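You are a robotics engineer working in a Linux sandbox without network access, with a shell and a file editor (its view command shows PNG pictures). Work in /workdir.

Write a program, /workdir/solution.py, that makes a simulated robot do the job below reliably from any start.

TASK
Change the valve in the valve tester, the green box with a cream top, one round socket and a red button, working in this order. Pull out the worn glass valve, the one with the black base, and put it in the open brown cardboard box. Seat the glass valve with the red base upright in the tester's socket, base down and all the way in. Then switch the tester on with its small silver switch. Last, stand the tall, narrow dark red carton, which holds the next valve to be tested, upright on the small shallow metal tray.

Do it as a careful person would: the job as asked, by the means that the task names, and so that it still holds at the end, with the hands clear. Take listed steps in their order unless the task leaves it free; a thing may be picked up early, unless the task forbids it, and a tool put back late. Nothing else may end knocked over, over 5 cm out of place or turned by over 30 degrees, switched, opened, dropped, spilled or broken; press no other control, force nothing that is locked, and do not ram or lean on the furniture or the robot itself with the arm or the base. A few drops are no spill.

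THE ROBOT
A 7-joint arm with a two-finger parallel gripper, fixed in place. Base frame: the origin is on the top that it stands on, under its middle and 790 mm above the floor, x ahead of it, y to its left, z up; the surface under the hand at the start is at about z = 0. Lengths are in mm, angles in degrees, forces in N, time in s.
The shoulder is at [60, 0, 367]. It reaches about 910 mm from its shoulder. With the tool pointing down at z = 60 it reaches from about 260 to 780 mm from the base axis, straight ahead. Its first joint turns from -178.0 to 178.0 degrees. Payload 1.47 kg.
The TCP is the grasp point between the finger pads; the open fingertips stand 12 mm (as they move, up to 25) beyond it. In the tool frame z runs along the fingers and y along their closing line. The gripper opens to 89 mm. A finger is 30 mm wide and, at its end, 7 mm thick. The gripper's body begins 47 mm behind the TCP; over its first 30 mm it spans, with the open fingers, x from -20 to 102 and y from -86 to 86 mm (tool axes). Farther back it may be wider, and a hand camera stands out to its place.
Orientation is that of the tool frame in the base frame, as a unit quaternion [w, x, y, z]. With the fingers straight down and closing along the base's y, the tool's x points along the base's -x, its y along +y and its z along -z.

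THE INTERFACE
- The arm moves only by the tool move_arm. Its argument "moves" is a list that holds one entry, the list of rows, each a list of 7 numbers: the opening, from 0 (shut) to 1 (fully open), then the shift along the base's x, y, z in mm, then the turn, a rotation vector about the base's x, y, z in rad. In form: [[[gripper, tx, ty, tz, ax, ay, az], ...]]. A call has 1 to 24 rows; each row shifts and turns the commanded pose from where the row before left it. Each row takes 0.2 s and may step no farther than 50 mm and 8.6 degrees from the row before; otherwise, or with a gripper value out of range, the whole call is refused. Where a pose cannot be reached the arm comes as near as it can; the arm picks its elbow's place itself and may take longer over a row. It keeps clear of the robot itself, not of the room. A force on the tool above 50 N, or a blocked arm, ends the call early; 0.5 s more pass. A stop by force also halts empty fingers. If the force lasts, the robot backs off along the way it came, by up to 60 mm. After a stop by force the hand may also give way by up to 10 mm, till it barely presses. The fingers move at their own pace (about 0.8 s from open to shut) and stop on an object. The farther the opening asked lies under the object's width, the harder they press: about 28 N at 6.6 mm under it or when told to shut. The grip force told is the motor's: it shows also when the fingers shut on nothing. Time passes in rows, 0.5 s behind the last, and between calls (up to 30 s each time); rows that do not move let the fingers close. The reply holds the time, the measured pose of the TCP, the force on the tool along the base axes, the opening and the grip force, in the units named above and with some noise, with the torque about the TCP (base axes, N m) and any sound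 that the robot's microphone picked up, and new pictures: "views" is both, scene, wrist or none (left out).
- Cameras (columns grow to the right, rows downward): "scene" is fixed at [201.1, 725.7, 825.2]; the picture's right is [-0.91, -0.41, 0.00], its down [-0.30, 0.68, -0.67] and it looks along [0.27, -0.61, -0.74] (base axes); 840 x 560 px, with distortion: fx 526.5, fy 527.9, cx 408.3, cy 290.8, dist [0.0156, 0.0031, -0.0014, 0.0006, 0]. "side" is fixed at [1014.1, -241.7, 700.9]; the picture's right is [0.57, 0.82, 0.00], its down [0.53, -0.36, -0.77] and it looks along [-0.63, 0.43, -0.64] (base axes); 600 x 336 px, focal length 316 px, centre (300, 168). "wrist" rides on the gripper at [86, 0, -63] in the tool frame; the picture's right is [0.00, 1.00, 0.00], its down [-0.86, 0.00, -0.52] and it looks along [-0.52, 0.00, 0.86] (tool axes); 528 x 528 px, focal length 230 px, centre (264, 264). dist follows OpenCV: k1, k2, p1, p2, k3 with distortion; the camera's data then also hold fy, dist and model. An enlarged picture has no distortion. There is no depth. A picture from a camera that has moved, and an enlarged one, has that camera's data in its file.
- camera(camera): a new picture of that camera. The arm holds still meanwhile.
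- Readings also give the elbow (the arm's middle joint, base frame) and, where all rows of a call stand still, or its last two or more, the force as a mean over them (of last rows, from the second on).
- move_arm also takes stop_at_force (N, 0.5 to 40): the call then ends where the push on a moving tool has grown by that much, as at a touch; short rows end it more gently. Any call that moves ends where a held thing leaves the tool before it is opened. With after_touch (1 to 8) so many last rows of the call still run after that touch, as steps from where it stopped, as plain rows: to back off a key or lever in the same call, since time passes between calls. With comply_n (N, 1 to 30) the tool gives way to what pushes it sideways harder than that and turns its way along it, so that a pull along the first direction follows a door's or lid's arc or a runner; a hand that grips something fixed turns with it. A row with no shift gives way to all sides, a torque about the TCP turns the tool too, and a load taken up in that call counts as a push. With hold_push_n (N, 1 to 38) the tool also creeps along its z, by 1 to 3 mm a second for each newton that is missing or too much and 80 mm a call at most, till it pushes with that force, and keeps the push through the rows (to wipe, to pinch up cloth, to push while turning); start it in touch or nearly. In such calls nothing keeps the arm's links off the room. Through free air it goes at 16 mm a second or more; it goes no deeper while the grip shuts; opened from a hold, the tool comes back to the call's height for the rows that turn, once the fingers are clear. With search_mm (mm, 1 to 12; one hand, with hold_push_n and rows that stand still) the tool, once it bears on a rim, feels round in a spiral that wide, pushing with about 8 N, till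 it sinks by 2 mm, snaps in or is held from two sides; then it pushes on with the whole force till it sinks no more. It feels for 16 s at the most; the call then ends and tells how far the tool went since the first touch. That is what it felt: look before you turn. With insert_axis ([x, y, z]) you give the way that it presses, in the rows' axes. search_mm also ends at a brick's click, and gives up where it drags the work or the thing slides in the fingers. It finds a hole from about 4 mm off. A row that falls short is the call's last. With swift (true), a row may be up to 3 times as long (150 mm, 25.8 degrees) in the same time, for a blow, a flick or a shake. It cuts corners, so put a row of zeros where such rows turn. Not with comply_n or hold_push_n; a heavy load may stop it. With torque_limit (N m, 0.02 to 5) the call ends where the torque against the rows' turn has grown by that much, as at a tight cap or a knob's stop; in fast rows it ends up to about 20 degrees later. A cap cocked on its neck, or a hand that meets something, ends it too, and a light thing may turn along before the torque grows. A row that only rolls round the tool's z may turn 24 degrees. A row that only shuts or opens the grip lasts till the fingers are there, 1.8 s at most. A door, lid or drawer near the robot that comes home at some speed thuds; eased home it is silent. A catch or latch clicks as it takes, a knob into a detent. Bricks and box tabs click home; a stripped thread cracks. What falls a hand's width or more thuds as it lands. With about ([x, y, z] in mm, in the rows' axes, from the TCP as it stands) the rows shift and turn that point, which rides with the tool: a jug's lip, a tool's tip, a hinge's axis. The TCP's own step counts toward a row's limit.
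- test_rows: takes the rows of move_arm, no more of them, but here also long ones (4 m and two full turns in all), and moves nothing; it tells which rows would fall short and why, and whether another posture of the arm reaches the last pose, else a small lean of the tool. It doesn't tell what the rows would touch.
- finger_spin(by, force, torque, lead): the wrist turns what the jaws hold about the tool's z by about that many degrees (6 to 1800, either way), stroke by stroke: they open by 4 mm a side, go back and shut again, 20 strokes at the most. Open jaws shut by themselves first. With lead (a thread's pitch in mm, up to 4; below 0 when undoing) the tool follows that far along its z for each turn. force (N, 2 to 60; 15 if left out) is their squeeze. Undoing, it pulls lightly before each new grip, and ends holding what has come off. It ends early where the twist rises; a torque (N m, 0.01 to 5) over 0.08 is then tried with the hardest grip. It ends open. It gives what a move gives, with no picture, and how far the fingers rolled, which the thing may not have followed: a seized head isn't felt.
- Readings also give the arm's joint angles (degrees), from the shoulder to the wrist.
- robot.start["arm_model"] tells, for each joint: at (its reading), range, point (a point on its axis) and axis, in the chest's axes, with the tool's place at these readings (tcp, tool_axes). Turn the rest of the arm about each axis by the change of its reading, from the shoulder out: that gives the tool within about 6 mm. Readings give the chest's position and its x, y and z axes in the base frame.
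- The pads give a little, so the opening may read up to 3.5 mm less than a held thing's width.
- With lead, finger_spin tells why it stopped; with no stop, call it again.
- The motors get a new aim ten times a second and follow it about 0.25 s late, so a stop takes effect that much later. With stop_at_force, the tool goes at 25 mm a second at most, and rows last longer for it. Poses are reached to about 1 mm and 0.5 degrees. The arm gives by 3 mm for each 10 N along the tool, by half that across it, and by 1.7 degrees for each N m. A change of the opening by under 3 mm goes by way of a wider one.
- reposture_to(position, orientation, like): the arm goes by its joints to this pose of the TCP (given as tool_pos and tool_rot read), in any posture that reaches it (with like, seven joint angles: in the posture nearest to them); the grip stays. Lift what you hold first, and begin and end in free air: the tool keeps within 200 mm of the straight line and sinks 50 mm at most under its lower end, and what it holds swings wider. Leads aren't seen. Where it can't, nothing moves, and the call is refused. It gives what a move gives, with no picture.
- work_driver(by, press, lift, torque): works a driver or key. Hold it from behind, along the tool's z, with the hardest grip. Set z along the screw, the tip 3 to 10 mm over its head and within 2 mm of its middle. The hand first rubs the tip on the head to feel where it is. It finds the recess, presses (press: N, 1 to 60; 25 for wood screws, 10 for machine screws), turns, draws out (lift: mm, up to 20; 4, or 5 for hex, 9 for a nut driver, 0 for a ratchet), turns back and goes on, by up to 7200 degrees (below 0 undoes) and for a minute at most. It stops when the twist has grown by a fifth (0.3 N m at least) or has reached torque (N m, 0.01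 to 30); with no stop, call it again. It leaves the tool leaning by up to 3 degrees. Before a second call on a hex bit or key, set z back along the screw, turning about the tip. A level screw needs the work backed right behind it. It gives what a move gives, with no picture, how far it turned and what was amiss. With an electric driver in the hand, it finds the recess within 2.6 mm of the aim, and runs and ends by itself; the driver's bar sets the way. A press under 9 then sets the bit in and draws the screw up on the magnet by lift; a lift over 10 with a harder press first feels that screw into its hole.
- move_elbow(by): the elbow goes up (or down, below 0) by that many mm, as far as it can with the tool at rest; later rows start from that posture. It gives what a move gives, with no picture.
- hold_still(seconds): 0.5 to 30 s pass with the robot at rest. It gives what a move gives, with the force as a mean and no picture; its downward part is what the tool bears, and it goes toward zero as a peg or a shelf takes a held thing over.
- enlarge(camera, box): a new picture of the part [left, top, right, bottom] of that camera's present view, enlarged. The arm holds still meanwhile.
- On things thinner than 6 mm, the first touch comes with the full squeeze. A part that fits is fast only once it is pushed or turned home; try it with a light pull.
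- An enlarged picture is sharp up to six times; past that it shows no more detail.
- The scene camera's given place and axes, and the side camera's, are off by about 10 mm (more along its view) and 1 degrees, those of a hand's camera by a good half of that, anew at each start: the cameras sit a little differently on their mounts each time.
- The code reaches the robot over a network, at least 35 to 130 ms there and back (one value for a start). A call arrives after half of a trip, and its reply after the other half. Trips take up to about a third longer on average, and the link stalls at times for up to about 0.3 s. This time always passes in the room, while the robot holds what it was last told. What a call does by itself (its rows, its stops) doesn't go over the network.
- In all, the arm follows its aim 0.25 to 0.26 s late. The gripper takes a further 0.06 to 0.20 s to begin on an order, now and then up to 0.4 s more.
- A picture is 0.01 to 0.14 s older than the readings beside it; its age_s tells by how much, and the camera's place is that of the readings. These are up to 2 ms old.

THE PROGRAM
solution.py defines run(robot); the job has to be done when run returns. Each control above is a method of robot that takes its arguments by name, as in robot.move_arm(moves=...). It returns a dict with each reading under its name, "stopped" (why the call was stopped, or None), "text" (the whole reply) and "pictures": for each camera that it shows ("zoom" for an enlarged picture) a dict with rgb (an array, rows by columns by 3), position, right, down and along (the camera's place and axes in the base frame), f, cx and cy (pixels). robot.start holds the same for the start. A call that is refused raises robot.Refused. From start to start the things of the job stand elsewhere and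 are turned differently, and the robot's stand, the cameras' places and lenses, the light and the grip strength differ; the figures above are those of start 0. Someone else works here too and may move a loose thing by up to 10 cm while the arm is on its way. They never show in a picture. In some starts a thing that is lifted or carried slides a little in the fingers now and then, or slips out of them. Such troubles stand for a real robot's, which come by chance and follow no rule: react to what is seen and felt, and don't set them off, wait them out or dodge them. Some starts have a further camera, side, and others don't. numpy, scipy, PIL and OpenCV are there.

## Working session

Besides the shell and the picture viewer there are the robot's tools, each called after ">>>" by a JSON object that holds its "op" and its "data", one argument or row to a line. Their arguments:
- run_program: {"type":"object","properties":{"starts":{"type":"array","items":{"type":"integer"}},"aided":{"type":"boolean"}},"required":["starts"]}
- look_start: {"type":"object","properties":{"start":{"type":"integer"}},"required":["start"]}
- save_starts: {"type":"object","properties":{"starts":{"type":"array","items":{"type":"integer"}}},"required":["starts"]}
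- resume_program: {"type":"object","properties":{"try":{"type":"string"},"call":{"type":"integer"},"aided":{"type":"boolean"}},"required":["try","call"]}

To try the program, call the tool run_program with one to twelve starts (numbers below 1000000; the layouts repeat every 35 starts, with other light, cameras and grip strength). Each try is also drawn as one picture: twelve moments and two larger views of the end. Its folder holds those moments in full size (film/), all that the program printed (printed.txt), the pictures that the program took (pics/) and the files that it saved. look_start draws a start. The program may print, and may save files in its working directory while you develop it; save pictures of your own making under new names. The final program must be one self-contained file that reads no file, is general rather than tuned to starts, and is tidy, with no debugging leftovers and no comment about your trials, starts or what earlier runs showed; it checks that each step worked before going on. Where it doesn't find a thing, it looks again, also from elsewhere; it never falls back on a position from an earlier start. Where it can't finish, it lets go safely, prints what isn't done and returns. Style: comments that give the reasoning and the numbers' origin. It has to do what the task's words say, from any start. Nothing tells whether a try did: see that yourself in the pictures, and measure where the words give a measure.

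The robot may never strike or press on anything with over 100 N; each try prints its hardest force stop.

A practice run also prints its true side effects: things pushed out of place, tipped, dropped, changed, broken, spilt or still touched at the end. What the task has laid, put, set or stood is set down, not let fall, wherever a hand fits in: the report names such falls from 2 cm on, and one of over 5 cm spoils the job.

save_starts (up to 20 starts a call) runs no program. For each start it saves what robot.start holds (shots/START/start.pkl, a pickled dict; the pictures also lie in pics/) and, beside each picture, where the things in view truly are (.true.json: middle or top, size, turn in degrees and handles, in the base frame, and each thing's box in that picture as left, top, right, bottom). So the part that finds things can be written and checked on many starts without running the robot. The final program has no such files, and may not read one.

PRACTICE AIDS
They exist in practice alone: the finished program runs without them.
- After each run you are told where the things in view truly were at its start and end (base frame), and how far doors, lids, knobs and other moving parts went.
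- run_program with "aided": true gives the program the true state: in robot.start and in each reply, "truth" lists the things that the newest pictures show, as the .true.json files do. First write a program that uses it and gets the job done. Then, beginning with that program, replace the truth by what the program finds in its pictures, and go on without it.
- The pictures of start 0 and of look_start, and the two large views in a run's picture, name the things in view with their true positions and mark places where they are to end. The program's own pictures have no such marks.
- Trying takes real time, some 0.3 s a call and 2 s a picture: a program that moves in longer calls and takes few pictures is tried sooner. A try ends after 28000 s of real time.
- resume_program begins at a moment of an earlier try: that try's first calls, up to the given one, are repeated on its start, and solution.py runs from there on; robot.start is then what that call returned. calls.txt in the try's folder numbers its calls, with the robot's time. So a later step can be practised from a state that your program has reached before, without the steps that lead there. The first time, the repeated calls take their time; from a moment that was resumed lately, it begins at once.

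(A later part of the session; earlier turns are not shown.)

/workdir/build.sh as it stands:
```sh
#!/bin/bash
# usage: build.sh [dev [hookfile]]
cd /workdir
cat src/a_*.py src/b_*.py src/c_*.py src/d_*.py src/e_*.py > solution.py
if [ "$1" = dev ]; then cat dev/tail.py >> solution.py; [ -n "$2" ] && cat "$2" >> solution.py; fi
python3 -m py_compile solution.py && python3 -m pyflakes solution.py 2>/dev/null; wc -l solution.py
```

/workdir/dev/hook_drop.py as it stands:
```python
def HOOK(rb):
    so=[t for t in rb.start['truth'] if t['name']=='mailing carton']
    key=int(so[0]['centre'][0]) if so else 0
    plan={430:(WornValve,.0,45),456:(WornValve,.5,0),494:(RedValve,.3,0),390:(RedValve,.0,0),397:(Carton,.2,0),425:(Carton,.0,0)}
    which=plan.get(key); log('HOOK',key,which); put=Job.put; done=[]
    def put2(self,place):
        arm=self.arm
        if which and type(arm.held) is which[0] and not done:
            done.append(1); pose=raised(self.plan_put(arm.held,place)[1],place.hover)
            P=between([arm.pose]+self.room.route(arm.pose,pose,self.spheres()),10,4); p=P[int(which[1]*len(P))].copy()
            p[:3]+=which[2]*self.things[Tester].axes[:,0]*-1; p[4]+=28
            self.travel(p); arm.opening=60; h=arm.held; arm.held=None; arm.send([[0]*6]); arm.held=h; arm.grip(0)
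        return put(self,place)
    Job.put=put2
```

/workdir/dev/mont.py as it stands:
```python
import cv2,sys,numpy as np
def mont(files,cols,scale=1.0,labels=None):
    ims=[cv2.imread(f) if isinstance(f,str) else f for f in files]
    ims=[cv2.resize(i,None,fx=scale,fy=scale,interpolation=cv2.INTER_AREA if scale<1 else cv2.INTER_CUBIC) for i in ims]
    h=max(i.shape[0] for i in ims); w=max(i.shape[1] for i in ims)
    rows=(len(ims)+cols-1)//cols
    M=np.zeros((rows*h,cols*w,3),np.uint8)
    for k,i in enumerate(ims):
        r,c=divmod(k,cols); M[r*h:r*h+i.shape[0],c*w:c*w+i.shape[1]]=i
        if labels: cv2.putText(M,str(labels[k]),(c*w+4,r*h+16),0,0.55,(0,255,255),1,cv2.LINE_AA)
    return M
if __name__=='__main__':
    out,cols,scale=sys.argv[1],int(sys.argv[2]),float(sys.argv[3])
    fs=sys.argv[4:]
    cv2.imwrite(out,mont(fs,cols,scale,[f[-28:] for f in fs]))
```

```bash
cd /workdir; cat src/e_job.py; ls -la runs/010_start0; cat dev/digest.py dev/logs.py dev/pv.py
```

```text
# ---------------------------------------------------------------- the job

class Job:
    HOVER = 70.0  # mm above a grip: the fingertips are then 20 mm over the thing's top
    # The sweep over the bench, as (radius, heading, height) about the arm's first axis. Its poses lie 100 mm over
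    # the tallest things of a workbench and short of the lamp, and some 80 mm apart, which suits stereo.
    SWEEP = [(380, -6, 350), (380, 6, 350), (380, 18, 350), (380, 30, 350), (380, 42, 350), (380, 54, 350),
             (490, 56, 340), (610, 52, 320), (600, 40, 320), (490, 42, 340), (490, 29, 340), (490, 16, 340)]

    def __init__(self, robot):
        self.robot = robot
        self.arm = Arm(robot)
        self.mount = Mount(self.arm)
        self.linkage = Linkage(robot.start)
        self.room = Room(self.linkage)
        self.things = self.room.things
        self.last_known = {}

    # ---- moving

    def spheres(self):
        hand = hand_spheres(self.arm.width)
        return np.concatenate([hand, self.arm.held.spheres()]) if self.arm.held else hand

    def travel(self, pose):
        self.arm.move(*self.room.route(self.arm.pose, pose, self.spheres()), step=35 if self.arm.held else 45)

    def back_off(self):
        """Straight up, over the things of the job, and takes stock of what the fingers hold."""
        arm = self.arm
        if arm.held and arm.width < arm.held.width / 2:
            self.last_known[type(arm.held)] = arm.held.out_of(arm.place, arm.axes)
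            arm.held = None
            self.robot.hold_still(seconds=2)  # for it to come to rest
        if arm.pose[2] < 185:
            arm.follow([raised(arm.pose, 185 - arm.pose[2])], step=20)
        if not arm.held and arm.opening < FULL_OPENING:
            arm.grip(FULL_OPENING)

    def vantage(self, point, spin=0.0):
        """A roomy pose with the camera straight over the point, or None."""
        poses, costs = [], []
        for z in (175, 200, 240, 290):
            for pitch in (5, 20, 35):
                for more in (0, -20, 20):
                    pose = np.array([0, 0, z, self.linkage.heading(point) + spin + more, pitch])
                    poses.append(shifted(pose, (point - tool_axes(pose) @ self.mount.place) * [1, 1, 0]))
                    costs.append(abs(z - 200) / 25 + abs(pitch - 20) / 8 + abs(more) / 10)
        return self.room.choose(np.array(poses), np.array(costs), self.spheres())[1]

    # ---- looking

    def look(self, thing=None):
        """A picture from where the hand is, enlarged round the thing if that is small."""
        arm = self.arm
        if thing and thing.small:
            arm.rest()
            whole = View(self.mount.first_picture, arm, self.mount)
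            pixels, side = whole.project(thing.at(thing.edges(whole)[0])), len(whole.rgb)
            margin = 20 * whole.focal / np.linalg.norm(thing.foot - whole.place)
            size = int(np.clip(np.ptp(pixels, axis=0).max() + 2 * margin, side / 6, side))
            left, top = np.clip((pixels.min(0) + pixels.max(0) - size) / 2, 0, side - size).astype(int).tolist()
            picture = self.robot.enlarge(camera="wrist", box=[left, top, left + size, top + size])["pictures"]["zoom"]
        else:
            picture = arm.rest(views="wrist")["pictures"]["wrist"]
        view = View(picture, arm, self.mount)
        if arm.held and type(thing) is not type(arm.held):
            view.hidden.append(arm.held.at(arm.held.corners(5)))
        return view

    def look_from(self, stations):
        """Pictures from over these (point, spin), as far as the arm gets there."""
        views = []
        for point, spin in stations:
            pose = self.vantage(point, spin)
            if pose is not None:
                self.travel(pose)
                views.append(self.look())
        return views

    def survey(self, attempt):
        """Maps the bench, calibrates the camera on the tester's panel and finds the things of the job."""
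        poses = [np.append(self.linkage.around(*station), [station[1] + 15 * attempt, 25]) for station in self.SWEEP]
        if attempt == 0:
            self.arm.unwind(poses[0], poses[0][3])
        elif Lamp in self.things:
            self.travel(poses[0])
        views = []
        for pose in poses:
            self.arm.move(pose, step=45)
            views.append(self.look())
        # Most of the ground in view is bare bench, which is grey: its tint is the camera's colour cast.
        self.mount.bench_tint += np.nanmedian([sample(tint(view), view.project(GROUND[40:130:2, 80:190:2])) for view in views], (0, 1, 2))
        area = GROUND[0, 0, :2], GROUND[-1, -1, :2]
        spot, _ = next(Plan(views, None, *area).best(Tester.score, Tester.yaws))
        tester = Tester([*spot[:2], 0], turn_z(spot[2])).calibrated(views)
        self.things[Lamp] = Lamp(tester.foot, tester.axes)
        self.room.set_fixtures(relief(views))
        # Only pictures with the hand turned tell a sideways error of the camera's seat from one of the panel's place.
        tester = tester.calibrated(views + self.look_from([(tester.foot, spin) for spin in (70, 0, -70)]))
        plan = Plan(views, relief(views), *area)
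        self.room.set_fixtures(plan.heights)
        self.room.note(tester)
        for kind in (Box, Tray, Carton, RedValve, WornValve):
            self.recognise(kind, plan)
        return True

    def recognise(self, kind, plan):
        thing = kind.find(plan)
        if not thing and issubclass(kind, Valve) and Tester in self.things:
            if kind is WornValve or kind in self.last_known:
                thing = kind.find_on(self.things[Tester], plan.heights)
        if not thing and issubclass(kind, Item) and kind in self.last_known:
            thing = kind.find_fallen(plan, self.room)
        if thing:
            self.room.note(thing)
        return thing

    def need(self, kind):
        """The thing; if it is lost, it is looked for where it was last, and then all over the bench."""
        if kind in self.things:
            return self.things[kind]
        last = self.last_known.get(kind)
        places = [self.linkage.around(*place) for place in ((620, 5), (430, 15), (620, 25), (430, 45), (700, 47))]
        if last:
            places = [last.middle] + sorted(places, key=lambda place: np.linalg.norm(place - last.middle))
        for place in places:
            heading = self.linkage.heading(place)
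            centre = self.linkage.around(np.clip(np.linalg.norm((place - self.linkage.shoulder)[:2]), 420, 780), heading)
            views = self.look_from([(centre + turn_z(heading) @ [ahead, aside, 0], 0) for ahead, aside in
                                    ((-30, 0), (-30, 80), (-100, 45), (-100, -45), (-30, -80))])
            if len(views) >= 3:
                thing = self.recognise(kind, Plan(views, relief(views), place[:2] - 200, place[:2] + 200))
                if thing:
                    thing.vouched = bool(last) and np.linalg.norm(thing.middle - last.middle) < 6
                    return thing
        raise Trouble(f"the {kind.name} isn't found")

    def confirm(self, kind):
        """Looks whether a thing is still where it was seen; gives the small shift by which its place was off."""
        believed = self.things[kind]
        if not believed.upright:
            return np.zeros(3)
        seen, share = believed.fitted([self.look(believed)])
        if share < kind.sure:
            if believed.vouched:
                return np.zeros(3)
            self.last_known[kind] = self.things.pop(kind)
            raise Trouble(f"the {kind.name} is no longer where it was")
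        self.things[kind] = seen
        if np.abs(seen.at(seen.corners()) - believed.at(seen.corners())).max() > 6:
            raise Trouble(f"the {kind.name} has shifted")
        return seen.foot - believed.foot

    def check_grip(self):
        """Looks at the held thing, which may have slid down in the fingers or swung about the line they close on."""
        arm = self.arm
        believed = arm.held.out_of(arm.place, arm.axes)
        view = self.look(believed)
        fits = []
        for slide in (0, 8, -8, 16, -16, 24):
            for swing in (0, -10, 10):
                guess = arm.held.out_of(arm.place - slide * UP, arm.axes @ turn([0, swing, 0]))
                fits.append(guess.fitted([view], (10, 2, 10, 0, 10, 0), arm.axes))
        seen, share = max(fits, key=lambda fit: fit[1])
        # One picture tells the distance to about 2 mm, so the place known from before the grip is kept within that.
        if share > seen.sure and np.linalg.norm(seen.at(seen.corners()) - believed.at(seen.corners()), axis=1).max() > 4.5:
            arm.held = seen.into(arm.place, arm.axes)

    # ---- taking and putting

    def plan_put(self, held, place):
        """(cost, pose) of the best pose that stands a thing, held in this way, on the place."""
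        up = held.axes[:, 2]
        spots = np.repeat(place.spots(), len(SPINS), 0)
        spins = np.resize(SPINS, len(spots))
        poses = np.column_stack([spots[:, :3], self.linkage.heading(spots[:, :3]) + spins,
                                 np.degrees(np.arctan2(up[0], -up[2])) + spots[:, 3]])
        axes = tool_axes(poses)
        poses[:, :2] -= axes[:, :2] @ held.middle
        poses[:, 2] -= (axes[:, 2] @ held.at(held.corners()).T).min(1)
        costs = spots[:, 4] + np.abs(spins) / 40 + place.askew * np.abs(wrap(poses[:, 3] - place.yaw, 90))
        return self.room.choose(poses, costs, hand_spheres(held.width + 20), place.hover, type(held))

    def plan_take(self, thing, place):
        """(cost, pose) of the grip that is best for taking the thing and for setting it down together."""
        best = (np.inf, None)
        for poses, costs in thing.grips(self.linkage.heading(thing.foot)):
            if costs.min() < best[0]:
                cost, pose = self.room.choose(poses, costs, hand_spheres(thing.width + 26), self.HOVER, type(thing))
                if cost < best[0]:
                    cost += self.plan_put(thing.into(pose[:3], tool_axes(pose)), place)[0]
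                if cost < best[0]:
                    best = cost, pose
        return best

    def take(self, kind, pose):
        arm = self.arm
        # A valve in the socket is where the socket is, and the panel is much the plainer to see.
        seated = self.things[Tester].holds(self.things[kind])
        self.travel(raised(pose, self.HOVER))
        pose = shifted(pose, self.confirm(Tester if seated else kind))
        arm.grip(kind.width + 26)
        arm.move(raised(pose, self.HOVER))
        arm.trim()
        arm.move(pose, step=10, stop_at_force=4)
        if kind is not WornValve and not seated:
            arm.move(shifted(pose, self.confirm(kind)), step=10)
        arm.trim()
        arm.grip(0)
        arm.rest()
        thing = self.last_known[kind] = self.things.pop(kind)
        if abs(arm.width - kind.width) > 5:
            arm.grip(kind.width + 26)
            raise Trouble(f"the fingers didn't get the {kind.name}")
        arm.held = thing.into(arm.place, arm.axes)
        arm.held.foot[1] -= arm.held.middle[1]  # the fingers centre it
        arm.move(raised(arm.pose, self.HOVER), step=12)

    def lower(self, pose, place):
        """Lowers the held thing till it touches; tells whether that was on the place's floor."""
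        arm = self.arm
        touched = arm.follow([raised(pose, place.rim + 8)], step=10, stop_at_force=4)
        if not touched:
            arm.trim()
            touched = arm.follow([raised(pose, -20)], step=10, stop_at_force=4)
        arm.rest()
        return touched and arm.place[2] - pose[2] < place.leeway

    def put(self, place):
        arm, kind = self.arm, type(self.arm.held)

        def hover(nudge):
            pose = self.plan_put(arm.held, place)[1]
            if pose is None:
                raise Trouble(f"the hand has no room at the {place.name}")
            pose = shifted(pose, turn_z(pose[3]) @ [*nudge, 0])
            self.travel(raised(pose, place.hover))
            return pose

        pose = hover((0, 0))
        if type(place) is not Bench:
            self.confirm(type(place))
            place = self.things[type(place)]
        # If it meets a rim, it has either just slid or the aim is off by more than the socket's play of 2.5 mm.
        for nudge in ((0, 0), (0, 0), (3, 0), (-3, 0), (0, 3), (0, -3), (6, 0), (-6, 0)):
            # With the hand leaning far, the camera sees the held thing end on.
            if kind is not WornValve and abs(pose[4]) < 47 and arm.held.out_of(arm.place, arm.axes).axes[2, 2] > 0.8:
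                self.check_grip()
            pose = hover(nudge)
            if self.lower(pose, place):
                break
            arm.move(raised(pose, place.hover), step=20)
        else:
            raise Trouble(f"the {kind.name} doesn't go down on the {place.name}")
        thing = self.things[kind] = arm.held.out_of(pose[:3], tool_axes(pose))
        arm.held = None
        arm.grip(kind.width + 20)
        arm.move(raised(pose, place.hover), step=20)
        if type(place) is Bench:
            self.last_known[kind] = self.things.pop(kind)
        elif kind is not WornValve:
            self.confirm(kind)

    def bring(self, kind, goal):
        """One try at getting a thing to its place; tells whether it is there.

        A thing that lies, or that no one grip can both take and put, first goes to a free spot of the bench.
        """
        arm, place = self.arm, self.need(goal)
        if not arm.held:
            thing = self.need(kind)
            if place.holds(thing):
                return True
            pose = self.plan_take(thing, place)[1] if thing.upright else None
            if pose is None:
                del self.things[kind]
                place = Bench(self.room, thing.middle * [1, 1, 0])
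                self.things[kind] = thing
                pose = self.plan_take(thing, place)[1]
            if pose is None:
                self.last_known[kind] = self.things.pop(kind)
                raise Trouble(f"the hand has no room to take the {kind.name}")
            self.take(kind, pose)
        elif self.plan_put(arm.held, place)[1] is None:
            place = Bench(self.room, self.last_known[kind].middle * [1, 1, 0])
        self.put(place)
        return kind in self.things and self.things[goal].holds(self.things[kind])

    # ---- the switch

    def switch_on(self, attempt):
        """Tips the lever toward the back with the flat of the shut fingers; tells whether the display is lit."""
        arm, tester = self.arm, self.need(Tester)
        back, heading = tester.axes[:, 1], self.linkage.heading(tester.foot)
        # The fingertips start 32 mm in front of the pivot and 13 mm over the panel, which clears the lever's collar.
        tips = tester.at(Tester.SWITCH + [0, -32, 13])
        poses = np.array([[*tips, heading + wrap(tester.yaw + side - heading), pitch] for side in (180, 0) for pitch in (15, 5, 25)])
        poses[:, :3] -= fingertip(0) * tool_axes(poses)[..., 2]
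        costs = np.abs(poses[:, 3] - heading) / 40 + np.abs(poses[:, 4] - 15) / 5
        pose = self.room.choose(poses, costs, hand_spheres(0), self.HOVER, Tester)[1]
        if pose is None:
            raise Trouble("the hand has no room at the switch")
        self.travel(raised(pose, self.HOVER))
        pose = shifted(pose, self.confirm(Tester))
        arm.grip(0)
        arm.move(pose, step=10, stop_at_force=4)
        arm.trim()
        # The lever takes about 3 N and catches only near its end, so the last millimetres are crept till it stops.
        if not arm.follow([shifted(pose, 23 * back)], step=4, stop_at_force=12):
            arm.follow([shifted(pose, (29 + attempt) * back)], step=0.6, stop_at_force=5 + attempt)
        arm.move(pose, raised(pose, self.HOVER), step=15)
        arm.grip(FULL_OPENING)
        return any(tester.is_on(view) for view in self.look_from([(tester.at(Tester.DISPLAY.mean(0)), 0)]))

    # ---- the whole

    def finish(self, attempt):
        """Leaves the hand empty and clear. What it still holds is set on a free spot, or failing that where it is."""
        arm = self.arm
        if arm.held and attempt < 2:
            self.put(Bench(self.room, self.last_known[type(arm.held)].middle * [1, 1, 0]))
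        elif arm.held:
            arm.follow([raised(arm.pose, 20 - arm.pose[2])], step=10, stop_at_force=4)
            width, arm.held = arm.held.width, None
            arm.grip(width + 20)
        self.back_off()
        return True

    def persist(self, step, attempts):
        """Tries a step till it tells that it has worked."""
        for attempt in range(attempts):
            try:
                if attempt:
                    self.back_off()
                if step(attempt):
                    return True
            except (Trouble, self.robot.Refused) as trouble:
                print("Trying again:", trouble)
        return False


def run(robot):
    job = Job(robot)
    steps = [("finding the valve tester", job.survey, 3),
             ("putting the worn valve in the box", lambda attempt: job.bring(WornValve, Box), 8),
             ("seating the new valve", lambda attempt: job.bring(RedValve, Tester), 8),
             ("switching the tester on", job.switch_on, 4),
             ("standing the carton on the tray", lambda attempt: job.bring(Carton, Tray), 8)]
    while steps and job.persist(*steps[0][1:]):
        steps.pop(0)
    job.persist(job.finish, 4)
    print("Not done: " + "; ".join(step[0] for step in steps) if steps else "All steps are done.")
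total 1224
drwxr-xr-x  4 agent agent    4096 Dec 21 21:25 .
drwxr-xr-x 22 agent agent    4096 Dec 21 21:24 ..
-rw-r--r--  1 agent agent     352 Jan  1  1970 calls.txt
drwxr-xr-x  2 agent agent    4096 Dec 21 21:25 film
-rw-r--r--  1 agent agent 1209732 Jan  1  1970 film.png
drwxr-xr-x  2 agent agent    4096 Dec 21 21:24 pics
-rw-r--r--  1 agent agent    1618 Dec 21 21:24 printed.txt
-rw-r--r--  1 agent agent   15550 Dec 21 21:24 solution.py
import sys,re,glob
for d in sys.argv[1:]:
    T=open(d+'/trace.txt').read().split('\n'); o=[]; last=None
    for i,l in enumerate(T):
        m=re.match(r'\s+fit ([\d.]+) (\w+)\[.*?\](?:.*err\[(.*?)\])?',l)
        if m: last=(m.group(1),m.group(2),m.group(3))
        m=re.search(r'recognise\((\w+).*-> (None|.*)',l)
        if m:
            e=re.search(r'err\[(.*?)\]',l); o.append('R:%s %s'%(m.group(1)[:4],'NONE' if m.group(2).startswith('None') else ' '.join(e.group(1).split()[:2]) if e else last and last[0]))
        if 'confirm(' in l and last: o.append('c%s %s%s'%(last[1][:3],last[0],'!' if '-> !' in l else ''))
        m=re.search(r'plan_take.*-> \(([\w.]+),',l)
        if m: o.append('plan '+m.group(1))
        m=re.search(r'grip first ([\d.]+) best ([\d.]+) .* t(\d+)',l)
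        if m: o.append('grip %s t%s'%(m.group(2),m.group(3)))
        m=re.search(r'lower.*-> (\w+) \[(.*)\] gap (\S+)',l)
        if m: o.append('low %s dz%s g%s'%(m.group(1)[0],m.group(2).split()[-1],m.group(3)))
        if 'display' in l or 'SOUND' in l or 'PRINT' in l or 'Error' in l or l.startswith('real'): o.append(l.strip()[:110])
        if 'STOP' in l and 'changed by as much' not in l: o.append(l.strip()[:110])
    print(d.split('/')[-1],'|',' | '.join(o))
import sys,pickle,cv2,numpy as np; sys.path.insert(0,'/workdir/dev')
from mont import mont
def load(path):
    L=pickle.load(open(path if path.endswith('.pkl') else path+'/log.pkl','rb'))
    for n,k,r,t in L:
        for c,p in (r.get('pictures') or {}).items():
            if 'png' in p: p['rgb']=cv2.imdecode(p['png'],cv2.IMREAD_COLOR)
    return L
if __name__=='__main__':
    L=load(sys.argv[1]); out,cols,scale=sys.argv[2],int(sys.argv[3]),float(sys.argv[4]); pat=sys.argv[5:]
    ims=[];lab=[]
    for i,(n,k,r,t) in enumerate(L):
        if pat and not any(t.startswith(p) or str(i)==p for p in pat): continue
        for c,p in (r.get('pictures') or {}).items():
            if t=='start' and not pat: continue
            ims.append(p['rgb'][...,::-1].copy()); lab.append(f'{i} {t}')
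    cv2.imwrite(out,mont(ims,cols,scale,lab))
import sys,glob,pickle,time,os; sys.path.insert(0,'/workdir/dev')
for _f in sorted(glob.glob('/workdir/src/[a-e]_*.py')): exec(compile(open(_f).read(),_f,'exec'))
from logs import load; from mont import mont
np.set_printoptions(precision=1,suppress=True,linewidth=200)
class Run:
        s.name=path.split('/')[-1]; L=load(path); s.L=L
        class R: start=L[0][2]
        s.arm=arm=Arm(R); s.mount=Mount(arm); s.V=[]; s.truth={}
        for i,(n,k,r,t) in enumerate(L[1:],1):
            if 'tool_pos' in r: arm.read(r)
            for c,p in (r.get('pictures') or {}).items():
                if c in('wrist','zoom'):
                    v=View(p,arm,s.mount); v.tag=t; v.i=i; v.truth=r.get('truth',[]); s.V.append(v)
        for v in s.views('survey')[::-1]:
            for t in v.truth:
                c=np.array(t.get('centre',t.get('top',[0,0,0]))); n=t['name']
                n={'mailing carton':'box','boxed power valve':'carton','parts tray':'tray','valve tester socket':'socket','valve tester':'tester'}.get(n,n)
                if n=='power valve': n='worn' if c[2]>80 else 'red'
                if n=='radio microphone pack': n+=str(c[0])
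                s.truth[n]=dict(t,c=c)
        so=s.truth['socket']['c']; s.panel=np.array([*(so+turn_z(-135)@[-30,-25,0])[:2],-135.])
        f=f'/workdir/tmp/fix_{s.name}.npy'
        if os.path.exists(f): s.mount.correct(np.load(f))
    def views(s,*tags): return [v for v in s.V if v.tag in tags]
RUNS=sorted(glob.glob('/workdir/runs/007_*'))
def ortho(v,spot,size,z,res=0.5):
    u,w=np.meshgrid(np.arange(-size[0]/2,size[0]/2,res)+res/2,-np.arange(-size[1]/2,size[1]/2,res)-res/2)
    return cv2.remap(v.rgb[...,::-1].copy(),v.project(placed(np.stack([u,w,0*u+z],-1),spot)).astype(np.float32),None,cv2.INTER_CUBIC)
def bench(r):
    r.mount.bench_tint=np.zeros(2)
    g=np.stack(np.meshgrid(np.arange(300,750,10.),np.arange(0,550,10.),[0.]),-1).reshape(-1,3)
    r.mount.bench_tint=np.nanmedian(np.concatenate([sample(tint(v).astype(np.float32),v.project(g)) for v in r.views('survey')]),0)
def show(m,lo=0,hi=1): 
    im=cv2.cvtColor((ramp(np.nan_to_num(m),lo,hi)*255).astype(np.uint8),cv2.COLOR_GRAY2BGR); im[np.isnan(m)]=(90,0,0); return im
def bgr(v,gain=1): return cv2.convertScaleAbs(v.rgb[...,::-1].copy(),alpha=gain)
def dots(im,px,col=(0,255,0)):
    for p in px: cv2.circle(im,(int(p[0]*4),int(p[1]*4)),5,col,-1,cv2.LINE_AA,2)
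    return im
def tr(v,name,near):
    c=[t for t in v.truth if t['name']==name]; return min(c,key=lambda t:np.linalg.norm(np.array(t['centre'])-near)) if c else None
```

```bash
cd /workdir; cat runs/010_start0/printed.txt | head -30; cat runs/010_start0/calls.txt; head -c 600 runs/010_start0/solution.py; ./build.sh dev dev/hook_drop.py; nproc
```

```text
(480, 45, 220, 0, 10) False [ -2.   7.  47. 134. -10.  31.   8.] [134.  33. 651.] [0. 0. 0.] 1.7 
(480, 45, 220, 0, 40) False [ 50.   4.  -5. 156.  -3. -20.   3.] [110.  52. 654.] [-0. -0.  1.] 2.1 
(480, 45, 220, 0, 65) False [ 49.  27.  -5. 158.  -1. -71.   2.] [182. 136. 603.] [-0. -1.  0.] 1.4 
(480, 45, 220, 25, 65) False [ 34.  30. -12. 149. -48. -69.   5.] [223.  98. 597.] [-0. -1.  0.] 1.4 
(480, 45, 220, 50, 55) False [ 29.  33. -16. 124. -93. -62.  29.] [243.  88. 586.] [ 0. -1.  0.] 1.5 
(480, 45, 220, 80, 50) False [  32.   48.  -17.   90. -118.  -78.   39.] [282. 123. 525.] [ 0. -0.  1.] 1.6 
(480, 45, 220, 0, 55) False [ 52.  16.  -8. 160.  -3. -51.   3.] [146.  95. 633.] [-0. -1. -0.] 2.9 
(480, 45, 220, 0, -25) False [38. 28.  8. 95. -4. 81.  3.] [200. 120. 599.] [-0. -1.  0.] 2.9 
(450, 45, 220, 0, -50) False [ 40.  47.   8.  71.  -4. 112.   3.] [248. 170. 529.] [-1. -1.  0.] 1.6 
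(480, 45, 220, 60, -25) False [ 38.  22.  18. 108. -27.  70. -37.] [173. 107. 622.] [ 1. -0. -0.] 2.4 
(480, 45, 220, 0, 65) False [  5.  36.  43. 158.   7. -72. -25.] [257.  51. 582.] [ 0. -0. -0.] 4.4 
(480, 45, 220, 0, -25) False [41. 28.  4. 95. -2. 81.  2.] [197. 122. 599.] [ 0. -1. -0.] 3.8 
(480, 45, 220, -120, -25) False [ 41.   6.  -3. 132.  39.  38.  83.] [124.  53. 654.] [ 0. -1. -0.] 4.0 
(480, 45, 220, 0, 65) False [ 98.  47. -57. 158. -10. -74.  40.] [ 68. 237. 546.] [-0. -1.  0.] 5.7 
(400, 45, 220, 0, 60) False [106.  40. -63. 172. -14. -77.  36.] [ 51. 213. 574.] [-1. -1. -1.] 1.2 
(620, 45, 220, 0, 65) False [ 87.  53. -53. 130. -16. -57.  46.] [117. 250. 519.] [ 1. -0. -2.] 1.8 
1 2.2 s move_arm
2 3.7 s reposture_to
3 6.2 s move_arm
4 7.9 s move_arm
5 10.0 s move_arm
6 11.4 s move_arm
7 12.8 s move_arm
8 14.3 s move_arm
9 15.9 s move_arm
10 18.8 s move_arm
11 21.7 s move_arm
12 23.3 s move_arm
13 25.7 s move_arm
14 30.1 s move_arm
15 33.9 s move_arm
16 37.9 s move_arm
17 43.6 s move_arm
18 44.8 s move_arm
19 46.6 s move_arm
"""Changes the valve in the valve tester, switches the tester on and stands the next valve's carton on the tray.

Everything is found with the hand camera. A sweep over the bench gives a relief map (stereo from the arm's own
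motion) and the things of the job, which are fitted to the pictures as shapes of known size. Grips, places and ways
are chosen for the room that they leave the hand. Each thing is looked at again just before it is needed, set down
by touch and checked; whatever has moved, slid or fallen is looked for and the step is taken up again.

Lengths are in mm and angles in degrees.1513 solution.py
2
```

>>> {"op": "run_program", "data": {
  "starts": [1,5,7,9,11,13],
  "aided": true
}}

```text
start 1: the program ran to its end; ended at 234 s after 122 calls; force stops 0; side effects: none; picture: runs/011_start1/film.png
truly, at the start (base frame, mm): power valve middle [732.0, -53.0, 105.0], turned -45.0 degrees; mailing carton middle [430.0, 479.0, 50.0], turned -64.0 degrees; power valve middle [322.0, 342.0, 41.0], turned 58.0 degrees; valve tester socket top [732.0, -53.0, 63.0], turned -135.0 degrees; valve tester power switch middle [753.0, 68.0, 72.0], turned to -0.0 degrees (shut 0.0, open 50.0); boxed power valve middle [593.0, 222.0, 48.0], turned -59.0 degrees; parts tray middle [691.0, 161.0, 7.0], turned -42.0 degrees; fume extractor fan wheel middle [432.0, -346.0, 115.0], turned to 0.0 degrees (shut 0.0, open 360.0); jack plug with its wire hooked on middle [235.0, -128.0, 88.0], turned -135.0 degrees; spring vice sprung jaw middle [218.0, -135.0, 77.0], slid to 0.5 (shut 0.0, open 16.0); fume extractor middle [431.0, -346.0, 101.0], turned -135.0 degrees; soldering station heat knob middle [527.0, -209.0, 62.0], turned to 0.0 degrees (shut 0.0, open 270.0); solder wire dispenser middle [371.0, -102.0, 31.0], turned -135.0 degrees; soldering station power switch middle [577.0, -155.0, 64.0], turned to -0.0 degrees (shut 0.0, open 50.0); fume extractor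 power switch middle [423.0, -274.0, 17.0], turned to -0.0 degrees (shut 0.0, open 50.0); metronome pendulum catch middle [446.0, 148.0, 202.0], turned to -0.0 degrees (shut 0.0, open 70.0)
truly, at the end (base frame, mm): power valve middle [430.0, 475.0, 47.0], turned 52.0 degrees; mailing carton middle [430.0, 479.0, 50.0], turned -64.0 degrees; power valve middle [734.0, -52.0, 105.0], turned 1.0 degrees; valve tester socket top [732.0, -53.0, 63.0], turned -135.0 degrees; valve tester power switch middle [760.0, 60.0, 72.0], turned to 50.0 degrees (shut 0.0, open 50.0); boxed power valve middle [691.0, 163.0, 50.0], turned -45.0 degrees; parts tray middle [691.0, 161.0, 7.0], turned -42.0 degrees; valve tester test button middle [714.0, 36.0, 63.0], slid to -0.0 (shut 0.0, open 2.0); metronome pendulum catch middle [446.0, 148.0, 202.0], turned to -0.0 degrees (shut 0.0, open 70.0); valve tester middle [735.0, -14.0, 39.0], turned -135.0 degrees; metronome middle [471.0, 123.0, 105.0], turned -135.0 degrees; metronome pendulum middle [440.0, 154.0, 131.0], turned to 0.0 degrees (shut -28.0, open 28.0); soldering iron cord middle [581.0, -77.0, 11.0]; battery meter test button middle [724.0, 229.0, 29.0], slid to -0.0 (shut 0.0, open 2.0); metronome winding key middle [424.0, 71.0, 40.0], turned to -0.0 degrees (shut 0.0, open 360.0); soldering iron middle [412.0, 13.0, 43.0], turned -135.0 degrees
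truly, parts that move: valve tester power switch turns from 0 (shut) to 50 (open) degrees: -0 at the start, -0 to 50 on the way, 50 at the end; fume extractor fan wheel turns from 0 (shut) to 360 (open) degrees: 0 at the start, 0 to 0 on the way, 0 at the end; spring vice sprung jaw slides from 0 (shut) to 16 (open) mm: 0.5 at the start, 0.5 to 0.5 on the way, 0.5 at the end; soldering station heat knob turns from 0 (shut) to 270 (open) degrees: 0 at the start, 0 to 0 on the way, 0 at the end; soldering station power switch turns from 0 (shut) to 50 (open) degrees: -0 at the start, -0 to -0 on the way, -0 at the end; fume extractor power switch turns from 0 (shut) to 50 (open) degrees: -0 at the start, -0 to -0 on the way, -0 at the end; metronome pendulum catch turns from 0 (shut) to 70 (open) degrees: -0 at the start, -0 to -0 on the way, -0 at the end; cable tag printer power switch turns from 0 (shut) to 50 (open) degrees: -0 at the start, -0 to -0 on the way, -0 at the end
Trying again: there is no clear way for the arm
Trying again: the dark red carton is no longer where it was
All steps are done.

start 5: the program ran to its end; ended at 323 s after 160 calls; force stops 0; side effects: none; picture: runs/011_start5/film.png
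truly, at the start (base frame, mm): power valve middle [732.0, -53.0, 105.0], turned -45.0 degrees; mailing carton middle [456.0, 472.0, 50.0], turned 14.0 degrees; power valve middle [517.0, 205.0, 41.0], turned 63.0 degrees; valve tester socket top [732.0, -53.0, 63.0], turned -135.0 degrees; valve tester power switch middle [753.0, 68.0, 72.0], turned to -0.0 degrees (shut 0.0, open 50.0); boxed power valve middle [589.0, 18.0, 48.0], turned 9.0 degrees; parts tray middle [691.0, 161.0, 7.0], turned -42.0 degrees; metronome pendulum catch middle [446.0, 148.0, 202.0], turned to -0.0 degrees (shut 0.0, open 70.0); metronome pendulum middle [440.0, 154.0, 131.0], turned to 0.0 degrees (shut -28.0, open 28.0); metronome middle [471.0, 123.0, 105.0], turned -135.0 degrees; metronome winding key middle [424.0, 71.0, 40.0], turned to -0.0 degrees (shut 0.0, open 360.0); soldering iron middle [412.0, 13.0, 43.0], turned -135.0 degrees; jack plug with its wire hooked on middle [235.0, -128.0, 88.0], turned -135.0 degrees; solder wire dispenser middle [371.0, -102.0, 31.0], turned -135.0 degrees; spring vice sprung jaw middle [218.0, -135.0, 77.0], slid to 0.5 (shut 0.0, open 16.0); soldering iron cord middle [581.0, -77.0, 11.0]
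truly, at the end (base frame, mm): power valve middle [449.0, 474.0, 47.0], turned 56.0 degrees; mailing carton middle [456.0, 472.0, 50.0], turned 14.0 degrees; power valve middle [745.0, 23.0, 75.0], turned -11.0 degrees; valve tester socket top [732.0, -53.0, 63.0], turned -135.0 degrees; valve tester power switch middle [753.0, 68.0, 72.0], turned to -0.0 degrees (shut 0.0, open 50.0); boxed power valve middle [589.0, 18.0, 48.0], turned 9.0 degrees; parts tray middle [691.0, 161.0, 7.0], turned -42.0 degrees; valve tester test button middle [714.0, 36.0, 63.0], slid to -0.0 (shut 0.0, open 2.0); soldering station power switch middle [577.0, -155.0, 64.0], turned to -0.0 degrees (shut 0.0, open 50.0); valve tester middle [735.0, -14.0, 39.0], turned -135.0 degrees; soldering iron cord middle [581.0, -77.0, 11.0]; soldering station heat knob middle [527.0, -209.0, 62.0], turned to 0.0 degrees (shut 0.0, open 270.0); soldering station middle [566.0, -212.0, 48.0], turned -135.0 degrees; valve tester cord middle [831.0, -100.0, 9.0]; soldering iron middle [412.0, 13.0, 43.0], turned -135.0 degrees; metronome pendulum catch middle [446.0, 148.0, 202.0], turned to -0.0 degrees (shut 0.0, open 70.0)
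truly, parts that move: valve tester power switch turns from 0 (shut) to 50 (open) degrees: -0 at the start, -0 to -0 on the way, -0 at the end; metronome pendulum catch turns from 0 (shut) to 70 (open) degrees: -0 at the start, -0 to -0 on the way, -0 at the end; metronome pendulum turns from -28 (shut) to 28 (open) degrees: 0 at the start, 0 to 0 on the way, 0 at the end; metronome winding key turns from 0 (shut) to 360 (open) degrees: -0 at the start, -0 to -0 on the way, -0 at the end; spring vice sprung jaw slides from 0 (shut) to 16 (open) mm: 0.5 at the start, 0.5 to 0.5 on the way, 0.5 at the end; soldering station heat knob turns from 0 (shut) to 270 (open) degrees: 0 at the start, 0 to 0 on the way, 0 at the end; soldering station power switch turns from 0 (shut) to 50 (open) degrees: -0 at the start, -0 to -0 on the way, -0 at the end; valve tester test button slides from 0 (shut) to 2 (open) mm: -0 at the start, -0 to -0 on the way, -0 at the end
Trying again: there is no clear way for the arm
Trying again: the valve with the red base is no longer where it was
Trying again: the hand has no room to take the valve with the red base
Trying again: the hand has no room to take the valve with the red base
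Trying again: the hand has no room to take the valve with the red base
Trying again: the hand has no room to take the valve with the red base
Trying again: the hand has no room to take the valve with the red base
Trying again: the hand has no room to take the valve with the red base
Trying again: the hand has no room to take the valve with the red base
Not done: seating the new valve; switching the tester on; standing the carton on the tray

start 7: the program ran to its end; ended at 294 s after 144 calls; force stops 0; side effects: valve was dropped, not set down; picture: runs/011_start7/film.png
truly, at the start (base frame, mm): power valve middle [732.0, -53.0, 105.0], turned -45.0 degrees; mailing carton middle [494.0, 497.0, 50.0], turned 67.0 degrees; power valve middle [377.0, 304.0, 41.0], turned 58.0 degrees; valve tester socket top [732.0, -53.0, 63.0], turned -135.0 degrees; valve tester power switch middle [753.0, 68.0, 72.0], turned to -0.0 degrees (shut 0.0, open 50.0); boxed power valve middle [476.0, 246.0, 48.0], turned 126.0 degrees; parts tray middle [563.0, 212.0, 7.0], turned 57.0 degrees; metronome pendulum catch middle [446.0, 148.0, 202.0], turned to -0.0 degrees (shut 0.0, open 70.0); metronome pendulum middle [440.0, 154.0, 131.0], turned to 0.0 degrees (shut -28.0, open 28.0); metronome middle [471.0, 123.0, 105.0], turned -135.0 degrees; metronome winding key middle [424.0, 71.0, 40.0], turned to -0.0 degrees (shut 0.0, open 360.0)
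truly, at the end (base frame, mm): power valve middle [489.0, 491.0, 47.0], turned 18.0 degrees; mailing carton middle [494.0, 497.0, 50.0], turned 67.0 degrees; power valve middle [537.0, 277.0, 15.0], turned -37.0 degrees; valve tester socket top [732.0, -53.0, 63.0], turned -135.0 degrees; valve tester power switch middle [753.0, 68.0, 72.0], turned to -0.0 degrees (shut 0.0, open 50.0); boxed power valve middle [475.0, 245.0, 48.0], turned 125.0 degrees; parts tray middle [563.0, 212.0, 7.0], turned 57.0 degrees; metronome pendulum catch middle [446.0, 148.0, 202.0], turned to -0.0 degrees (shut 0.0, open 70.0); metronome pendulum middle [440.0, 154.0, 131.0], turned to 0.0 degrees (shut -28.0, open 28.0); metronome middle [471.0, 123.0, 105.0], turned -135.0 degrees; metronome winding key middle [424.0, 71.0, 40.0], turned to -0.0 degrees (shut 0.0, open 360.0); soldering iron middle [412.0, 13.0, 43.0], turned -135.0 degrees; radio microphone pack middle [650.0, 290.0, 28.0], turned -135.0 degrees; radio microphone pack middle [605.0, 351.0, 28.0], turned -139.0 degrees; valve tester test button middle [714.0, 36.0, 63.0], slid to -0.0 (shut 0.0, open 2.0); battery meter test button middle [724.0, 229.0, 29.0], slid to -0.0 (shut 0.0, open 2.0)
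truly, parts that move: valve tester power switch turns from 0 (shut) to 50 (open) degrees: -0 at the start, -0 to -0 on the way, -0 at the end; metronome pendulum catch turns from 0 (shut) to 70 (open) degrees: -0 at the start, -0 to -0 on the way, -0 at the end; metronome pendulum turns from -28 (shut) to 28 (open) degrees: 0 at the start, 0 to 0 on the way, 0 at the end; metronome winding key turns from 0 (shut) to 360 (open) degrees: -0 at the start, -0 to -0 on the way, -0 at the end; soldering station power switch turns from 0 (shut) to 50 (open) degrees: -0 at the start, -0 to -0 on the way, -0 at the end; soldering station heat knob turns from 0 (shut) to 270 (open) degrees: 0 at the start, 0 to 0 on the way, 0 at the end; valve tester test button slides from 0 (shut) to 2 (open) mm: -0 at the start, -0 to -0 on the way, -0 at the end; battery meter test button slides from 0 (shut) to 2 (open) mm: -0 at the start, -0 to -0 on the way, -0 at the end
Trying again: the valve with the red base slipped out of the fingers
Trying again: the hand has no room to take the valve with the red base
Trying again: the hand has no room to take the valve with the red base
Trying again: the hand has no room to take the valve with the red base
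Trying again: the hand has no room to take the valve with the red base
Trying again: the hand has no room to take the valve with the red base
Trying again: the hand has no room to take the valve with the red base
Trying again: the hand has no room to take the valve with the red base
Not done: seating the new valve; switching the tester on; standing the carton on the tray

start 9: the program ran to its end; ended at 226 s after 117 calls; force stops 0; side effects: none; picture: runs/011_start9/film.png
truly, at the start (base frame, mm): power valve middle [767.0, -17.0, 105.0], turned -45.0 degrees; mailing carton middle [390.0, 382.0, 50.0], turned -117.0 degrees; power valve middle [525.0, 275.0, 41.0], turned 106.0 degrees; valve tester socket top [767.0, -17.0, 63.0], turned -135.0 degrees; valve tester power switch middle [788.0, 103.0, 72.0], turned to -0.0 degrees (shut 0.0, open 50.0); boxed power valve middle [649.0, 251.0, 48.0], turned -169.0 degrees; parts tray middle [726.0, 196.0, 7.0], turned -42.0 degrees; fume extractor fan wheel middle [467.0, -311.0, 115.0], turned to 0.0 degrees (shut 0.0, open 360.0); jack plug with its wire hooked on middle [270.0, -92.0, 88.0], turned -135.0 degrees; spring vice sprung jaw middle [254.0, -100.0, 77.0], slid to 0.5 (shut 0.0, open 16.0); fume extractor middle [467.0, -311.0, 101.0], turned -135.0 degrees; solder wire dispenser middle [406.0, -67.0, 31.0], turned -135.0 degrees; soldering station heat knob middle [563.0, -173.0, 62.0], turned to 0.0 degrees (shut 0.0, open 270.0); fume extractor power switch middle [458.0, -239.0, 17.0], turned to -0.0 degrees (shut 0.0, open 50.0); cable tag printer power switch middle [317.0, -376.0, 87.0], turned to -0.0 degrees (shut 0.0, open 50.0); soldering station power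 switch middle [612.0, -119.0, 64.0], turned to -0.0 degrees (shut 0.0, open 50.0)
truly, at the end (base frame, mm): power valve middle [390.0, 377.0, 47.0], turned 15.0 degrees; mailing carton middle [390.0, 382.0, 50.0], turned -117.0 degrees; power valve middle [769.0, -17.0, 105.0], turned 74.0 degrees; valve tester socket top [767.0, -17.0, 63.0], turned -135.0 degrees; valve tester power switch middle [796.0, 95.0, 72.0], turned to 50.0 degrees (shut 0.0, open 50.0); boxed power valve middle [727.0, 196.0, 50.0], turned -134.0 degrees; parts tray middle [726.0, 196.0, 7.0], turned -42.0 degrees; battery meter test button middle [759.0, 265.0, 29.0], slid to -0.0 (shut 0.0, open 2.0); valve tester test button middle [750.0, 71.0, 63.0], slid to -0.0 (shut 0.0, open 2.0); battery meter middle [799.0, 262.0, 22.0], turned -135.0 degrees; radio microphone pack middle [686.0, 326.0, 28.0], turned -135.0 degrees; valve tester middle [771.0, 22.0, 39.0], turned -135.0 degrees; radio microphone pack middle [735.0, 375.0, 28.0], turned -135.0 degrees; metronome pendulum catch middle [481.0, 184.0, 202.0], turned to -0.0 degrees (shut 0.0, open 70.0); metronome middle [507.0, 158.0, 105.0], turned -135.0 degrees; metronome pendulum middle [476.0, 189.0, 131.0], turned to 0.0 degrees (shut -28.0, open 28.0)
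truly, parts that move: valve tester power switch turns from 0 (shut) to 50 (open) degrees: -0 at the start, -0 to 50 on the way, 50 at the end; fume extractor fan wheel turns from 0 (shut) to 360 (open) degrees: 0 at the start, 0 to 0 on the way, 0 at the end; spring vice sprung jaw slides from 0 (shut) to 16 (open) mm: 0.5 at the start, 0.5 to 0.5 on the way, 0.5 at the end; soldering station heat knob turns from 0 (shut) to 270 (open) degrees: 0 at the start, 0 to 0 on the way, 0 at the end; fume extractor power switch turns from 0 (shut) to 50 (open) degrees: -0 at the start, -0 to -0 on the way, -0 at the end; cable tag printer power switch turns from 0 (shut) to 50 (open) degrees: -0 at the start, -0 to -0 on the way, -0 at the end; soldering station power switch turns from 0 (shut) to 50 (open) degrees: -0 at the start, -0 to -0 on the way, -0 at the end; metronome pendulum catch turns from 0 (shut) to 70 (open) degrees: -0 at the start, -0 to -0 on the way, -0 at the end
Trying again: there is no clear way for the arm
All steps are done.

start 11: the program ran to its end; ended at 243 s after 123 calls; force stops 0; side effects: none; picture: runs/011_start11/film.png
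truly, at the start (base frame, mm): power valve middle [732.0, -53.0, 105.0], turned -45.0 degrees; mailing carton middle [397.0, 440.0, 50.0], turned -83.0 degrees; power valve middle [565.0, 297.0, 41.0], turned -151.0 degrees; valve tester socket top [732.0, -53.0, 63.0], turned -135.0 degrees; valve tester power switch middle [753.0, 68.0, 72.0], turned to -0.0 degrees (shut 0.0, open 50.0); boxed power valve middle [559.0, 75.0, 48.0], turned -60.0 degrees; parts tray middle [667.0, 130.0, 7.0], turned -53.0 degrees; metronome pendulum catch middle [446.0, 148.0, 202.0], turned to -0.0 degrees (shut 0.0, open 70.0); metronome pendulum middle [440.0, 154.0, 131.0], turned to 0.0 degrees (shut -28.0, open 28.0)
truly, at the end (base frame, mm): power valve middle [399.0, 436.0, 47.0], turned 43.0 degrees; mailing carton middle [397.0, 440.0, 50.0], turned -83.0 degrees; power valve middle [733.0, -53.0, 105.0], turned 148.0 degrees; valve tester socket top [732.0, -53.0, 63.0], turned -135.0 degrees; valve tester power switch middle [760.0, 60.0, 72.0], turned to 49.5 degrees (shut 0.0, open 50.0); boxed power valve middle [667.0, 129.0, 50.0], turned 32.0 degrees; parts tray middle [667.0, 130.0, 7.0], turned -53.0 degrees; valve tester test button middle [714.0, 36.0, 63.0], slid to -0.0 (shut 0.0, open 2.0); battery meter test button middle [724.0, 229.0, 29.0], slid to -0.0 (shut 0.0, open 2.0); battery meter middle [764.0, 227.0, 22.0], turned -135.0 degrees; valve tester middle [735.0, -14.0, 39.0], turned -135.0 degrees; metronome pendulum catch middle [446.0, 148.0, 202.0], turned to -0.0 degrees (shut 0.0, open 70.0); radio microphone pack middle [650.0, 290.0, 28.0], turned -135.0 degrees; metronome middle [471.0, 123.0, 105.0], turned -135.0 degrees; metronome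 pendulum middle [440.0, 154.0, 131.0], turned to 0.0 degrees (shut -28.0, open 28.0); radio microphone pack middle [700.0, 340.0, 28.0], turned -135.0 degrees
truly, parts that move: valve tester power switch turns from 0 (shut) to 50 (open) degrees: -0 at the start, -0 to 50 on the way, 49.5 at the end; metronome pendulum catch turns from 0 (shut) to 70 (open) degrees: -0 at the start, -0 to -0 on the way, -0 at the end; metronome pendulum turns from -28 (shut) to 28 (open) degrees: 0 at the start, 0 to 0 on the way, 0 at the end; metronome winding key turns from 0 (shut) to 360 (open) degrees: -0 at the start, -0 to -0 on the way, -0 at the end; soldering station power switch turns from 0 (shut) to 50 (open) degrees: -0 at the start, -0 to -0 on the way, -0 at the end; soldering station heat knob turns from 0 (shut) to 270 (open) degrees: 0 at the start, 0 to 0 on the way, 0 at the end; valve tester test button slides from 0 (shut) to 2 (open) mm: -0 at the start, -0 to -0 on the way, -0 at the end; battery meter test button slides from 0 (shut) to 2 (open) mm: -0 at the start, -0 to -0 on the way, -0 at the end
Trying again: there is no clear way for the arm
All steps are done.

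start 13: the program ran to its end; ended at 226 s after 117 calls; force stops 0; side effects: none; picture: runs/011_start13/film.png
truly, at the start (base frame, mm): power valve middle [732.0, -53.0, 105.0], turned -45.0 degrees; mailing carton middle [425.0, 452.0, 50.0], turned -175.0 degrees; power valve middle [581.0, 249.0, 41.0], turned -104.0 degrees; valve tester socket top [732.0, -53.0, 63.0], turned -135.0 degrees; valve tester power switch middle [753.0, 68.0, 72.0], turned to -0.0 degrees (shut 0.0, open 50.0); boxed power valve middle [558.0, 62.0, 48.0], turned -46.0 degrees; parts tray middle [691.0, 161.0, 7.0], turned -42.0 degrees; metronome pendulum catch middle [446.0, 148.0, 202.0], turned to -0.0 degrees (shut 0.0, open 70.0); metronome pendulum middle [440.0, 154.0, 131.0], turned to 0.0 degrees (shut -28.0, open 28.0); soldering iron middle [412.0, 13.0, 43.0], turned -135.0 degrees; soldering station power switch middle [577.0, -155.0, 64.0], turned to -0.0 degrees (shut 0.0, open 50.0); soldering station heat knob middle [527.0, -209.0, 62.0], turned to 0.0 degrees (shut 0.0, open 270.0); metronome winding key middle [424.0, 71.0, 40.0], turned to -0.0 degrees (shut 0.0, open 360.0); solder wire dispenser middle [371.0, -102.0, 31.0], turned -135.0 degrees; metronome middle [471.0, 123.0, 105.0], turned -135.0 degrees; jack plug with its wire hooked on middle [235.0, -128.0, 88.0], turned -135.0 degrees
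truly, at the end (base frame, mm): power valve middle [421.0, 453.0, 47.0], turned 43.0 degrees; mailing carton middle [425.0, 452.0, 50.0], turned -175.0 degrees; power valve middle [733.0, -54.0, 105.0], turned -178.0 degrees; valve tester socket top [732.0, -53.0, 63.0], turned -135.0 degrees; valve tester power switch middle [760.0, 60.0, 72.0], turned to 50.0 degrees (shut 0.0, open 50.0); boxed power valve middle [690.0, 161.0, 50.0], turned 45.0 degrees; parts tray middle [691.0, 161.0, 7.0], turned -42.0 degrees; battery meter test button middle [724.0, 229.0, 29.0], slid to -0.0 (shut 0.0, open 2.0); valve tester test button middle [714.0, 36.0, 63.0], slid to -0.0 (shut 0.0, open 2.0); battery meter middle [764.0, 227.0, 22.0], turned -135.0 degrees; radio microphone pack middle [650.0, 290.0, 28.0], turned -135.0 degrees; valve tester middle [735.0, -14.0, 39.0], turned -135.0 degrees; radio microphone pack middle [700.0, 340.0, 28.0], turned -135.0 degrees; metronome pendulum catch middle [446.0, 148.0, 202.0], turned to -0.0 degrees (shut 0.0, open 70.0); metronome middle [471.0, 123.0, 105.0], turned -135.0 degrees; metronome pendulum middle [440.0, 154.0, 131.0], turned to 0.0 degrees (shut -28.0, open 28.0)
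truly, parts that move: valve tester power switch turns from 0 (shut) to 50 (open) degrees: -0 at the start, -0 to 50 on the way, 50 at the end; metronome pendulum catch turns from 0 (shut) to 70 (open) degrees: -0 at the start, -0 to -0 on the way, -0 at the end; metronome pendulum turns from -28 (shut) to 28 (open) degrees: 0 at the start, 0 to 0 on the way, 0 at the end; soldering station power switch turns from 0 (shut) to 50 (open) degrees: -0 at the start, -0 to -0 on the way, -0 at the end; soldering station heat knob turns from 0 (shut) to 270 (open) degrees: 0 at the start, 0 to 0 on the way, 0 at the end; metronome winding key turns from 0 (shut) to 360 (open) degrees: -0 at the start, -0 to -0 on the way, -0 at the end; valve tester test button slides from 0 (shut) to 2 (open) mm: -0 at the start, -0 to -0 on the way, -0 at the end; battery meter test button slides from 0 (shut) to 2 (open) mm: -0 at the start, -0 to -0 on the way, -0 at the end
Trying again: there is no clear way for the arm
All steps are done.
```

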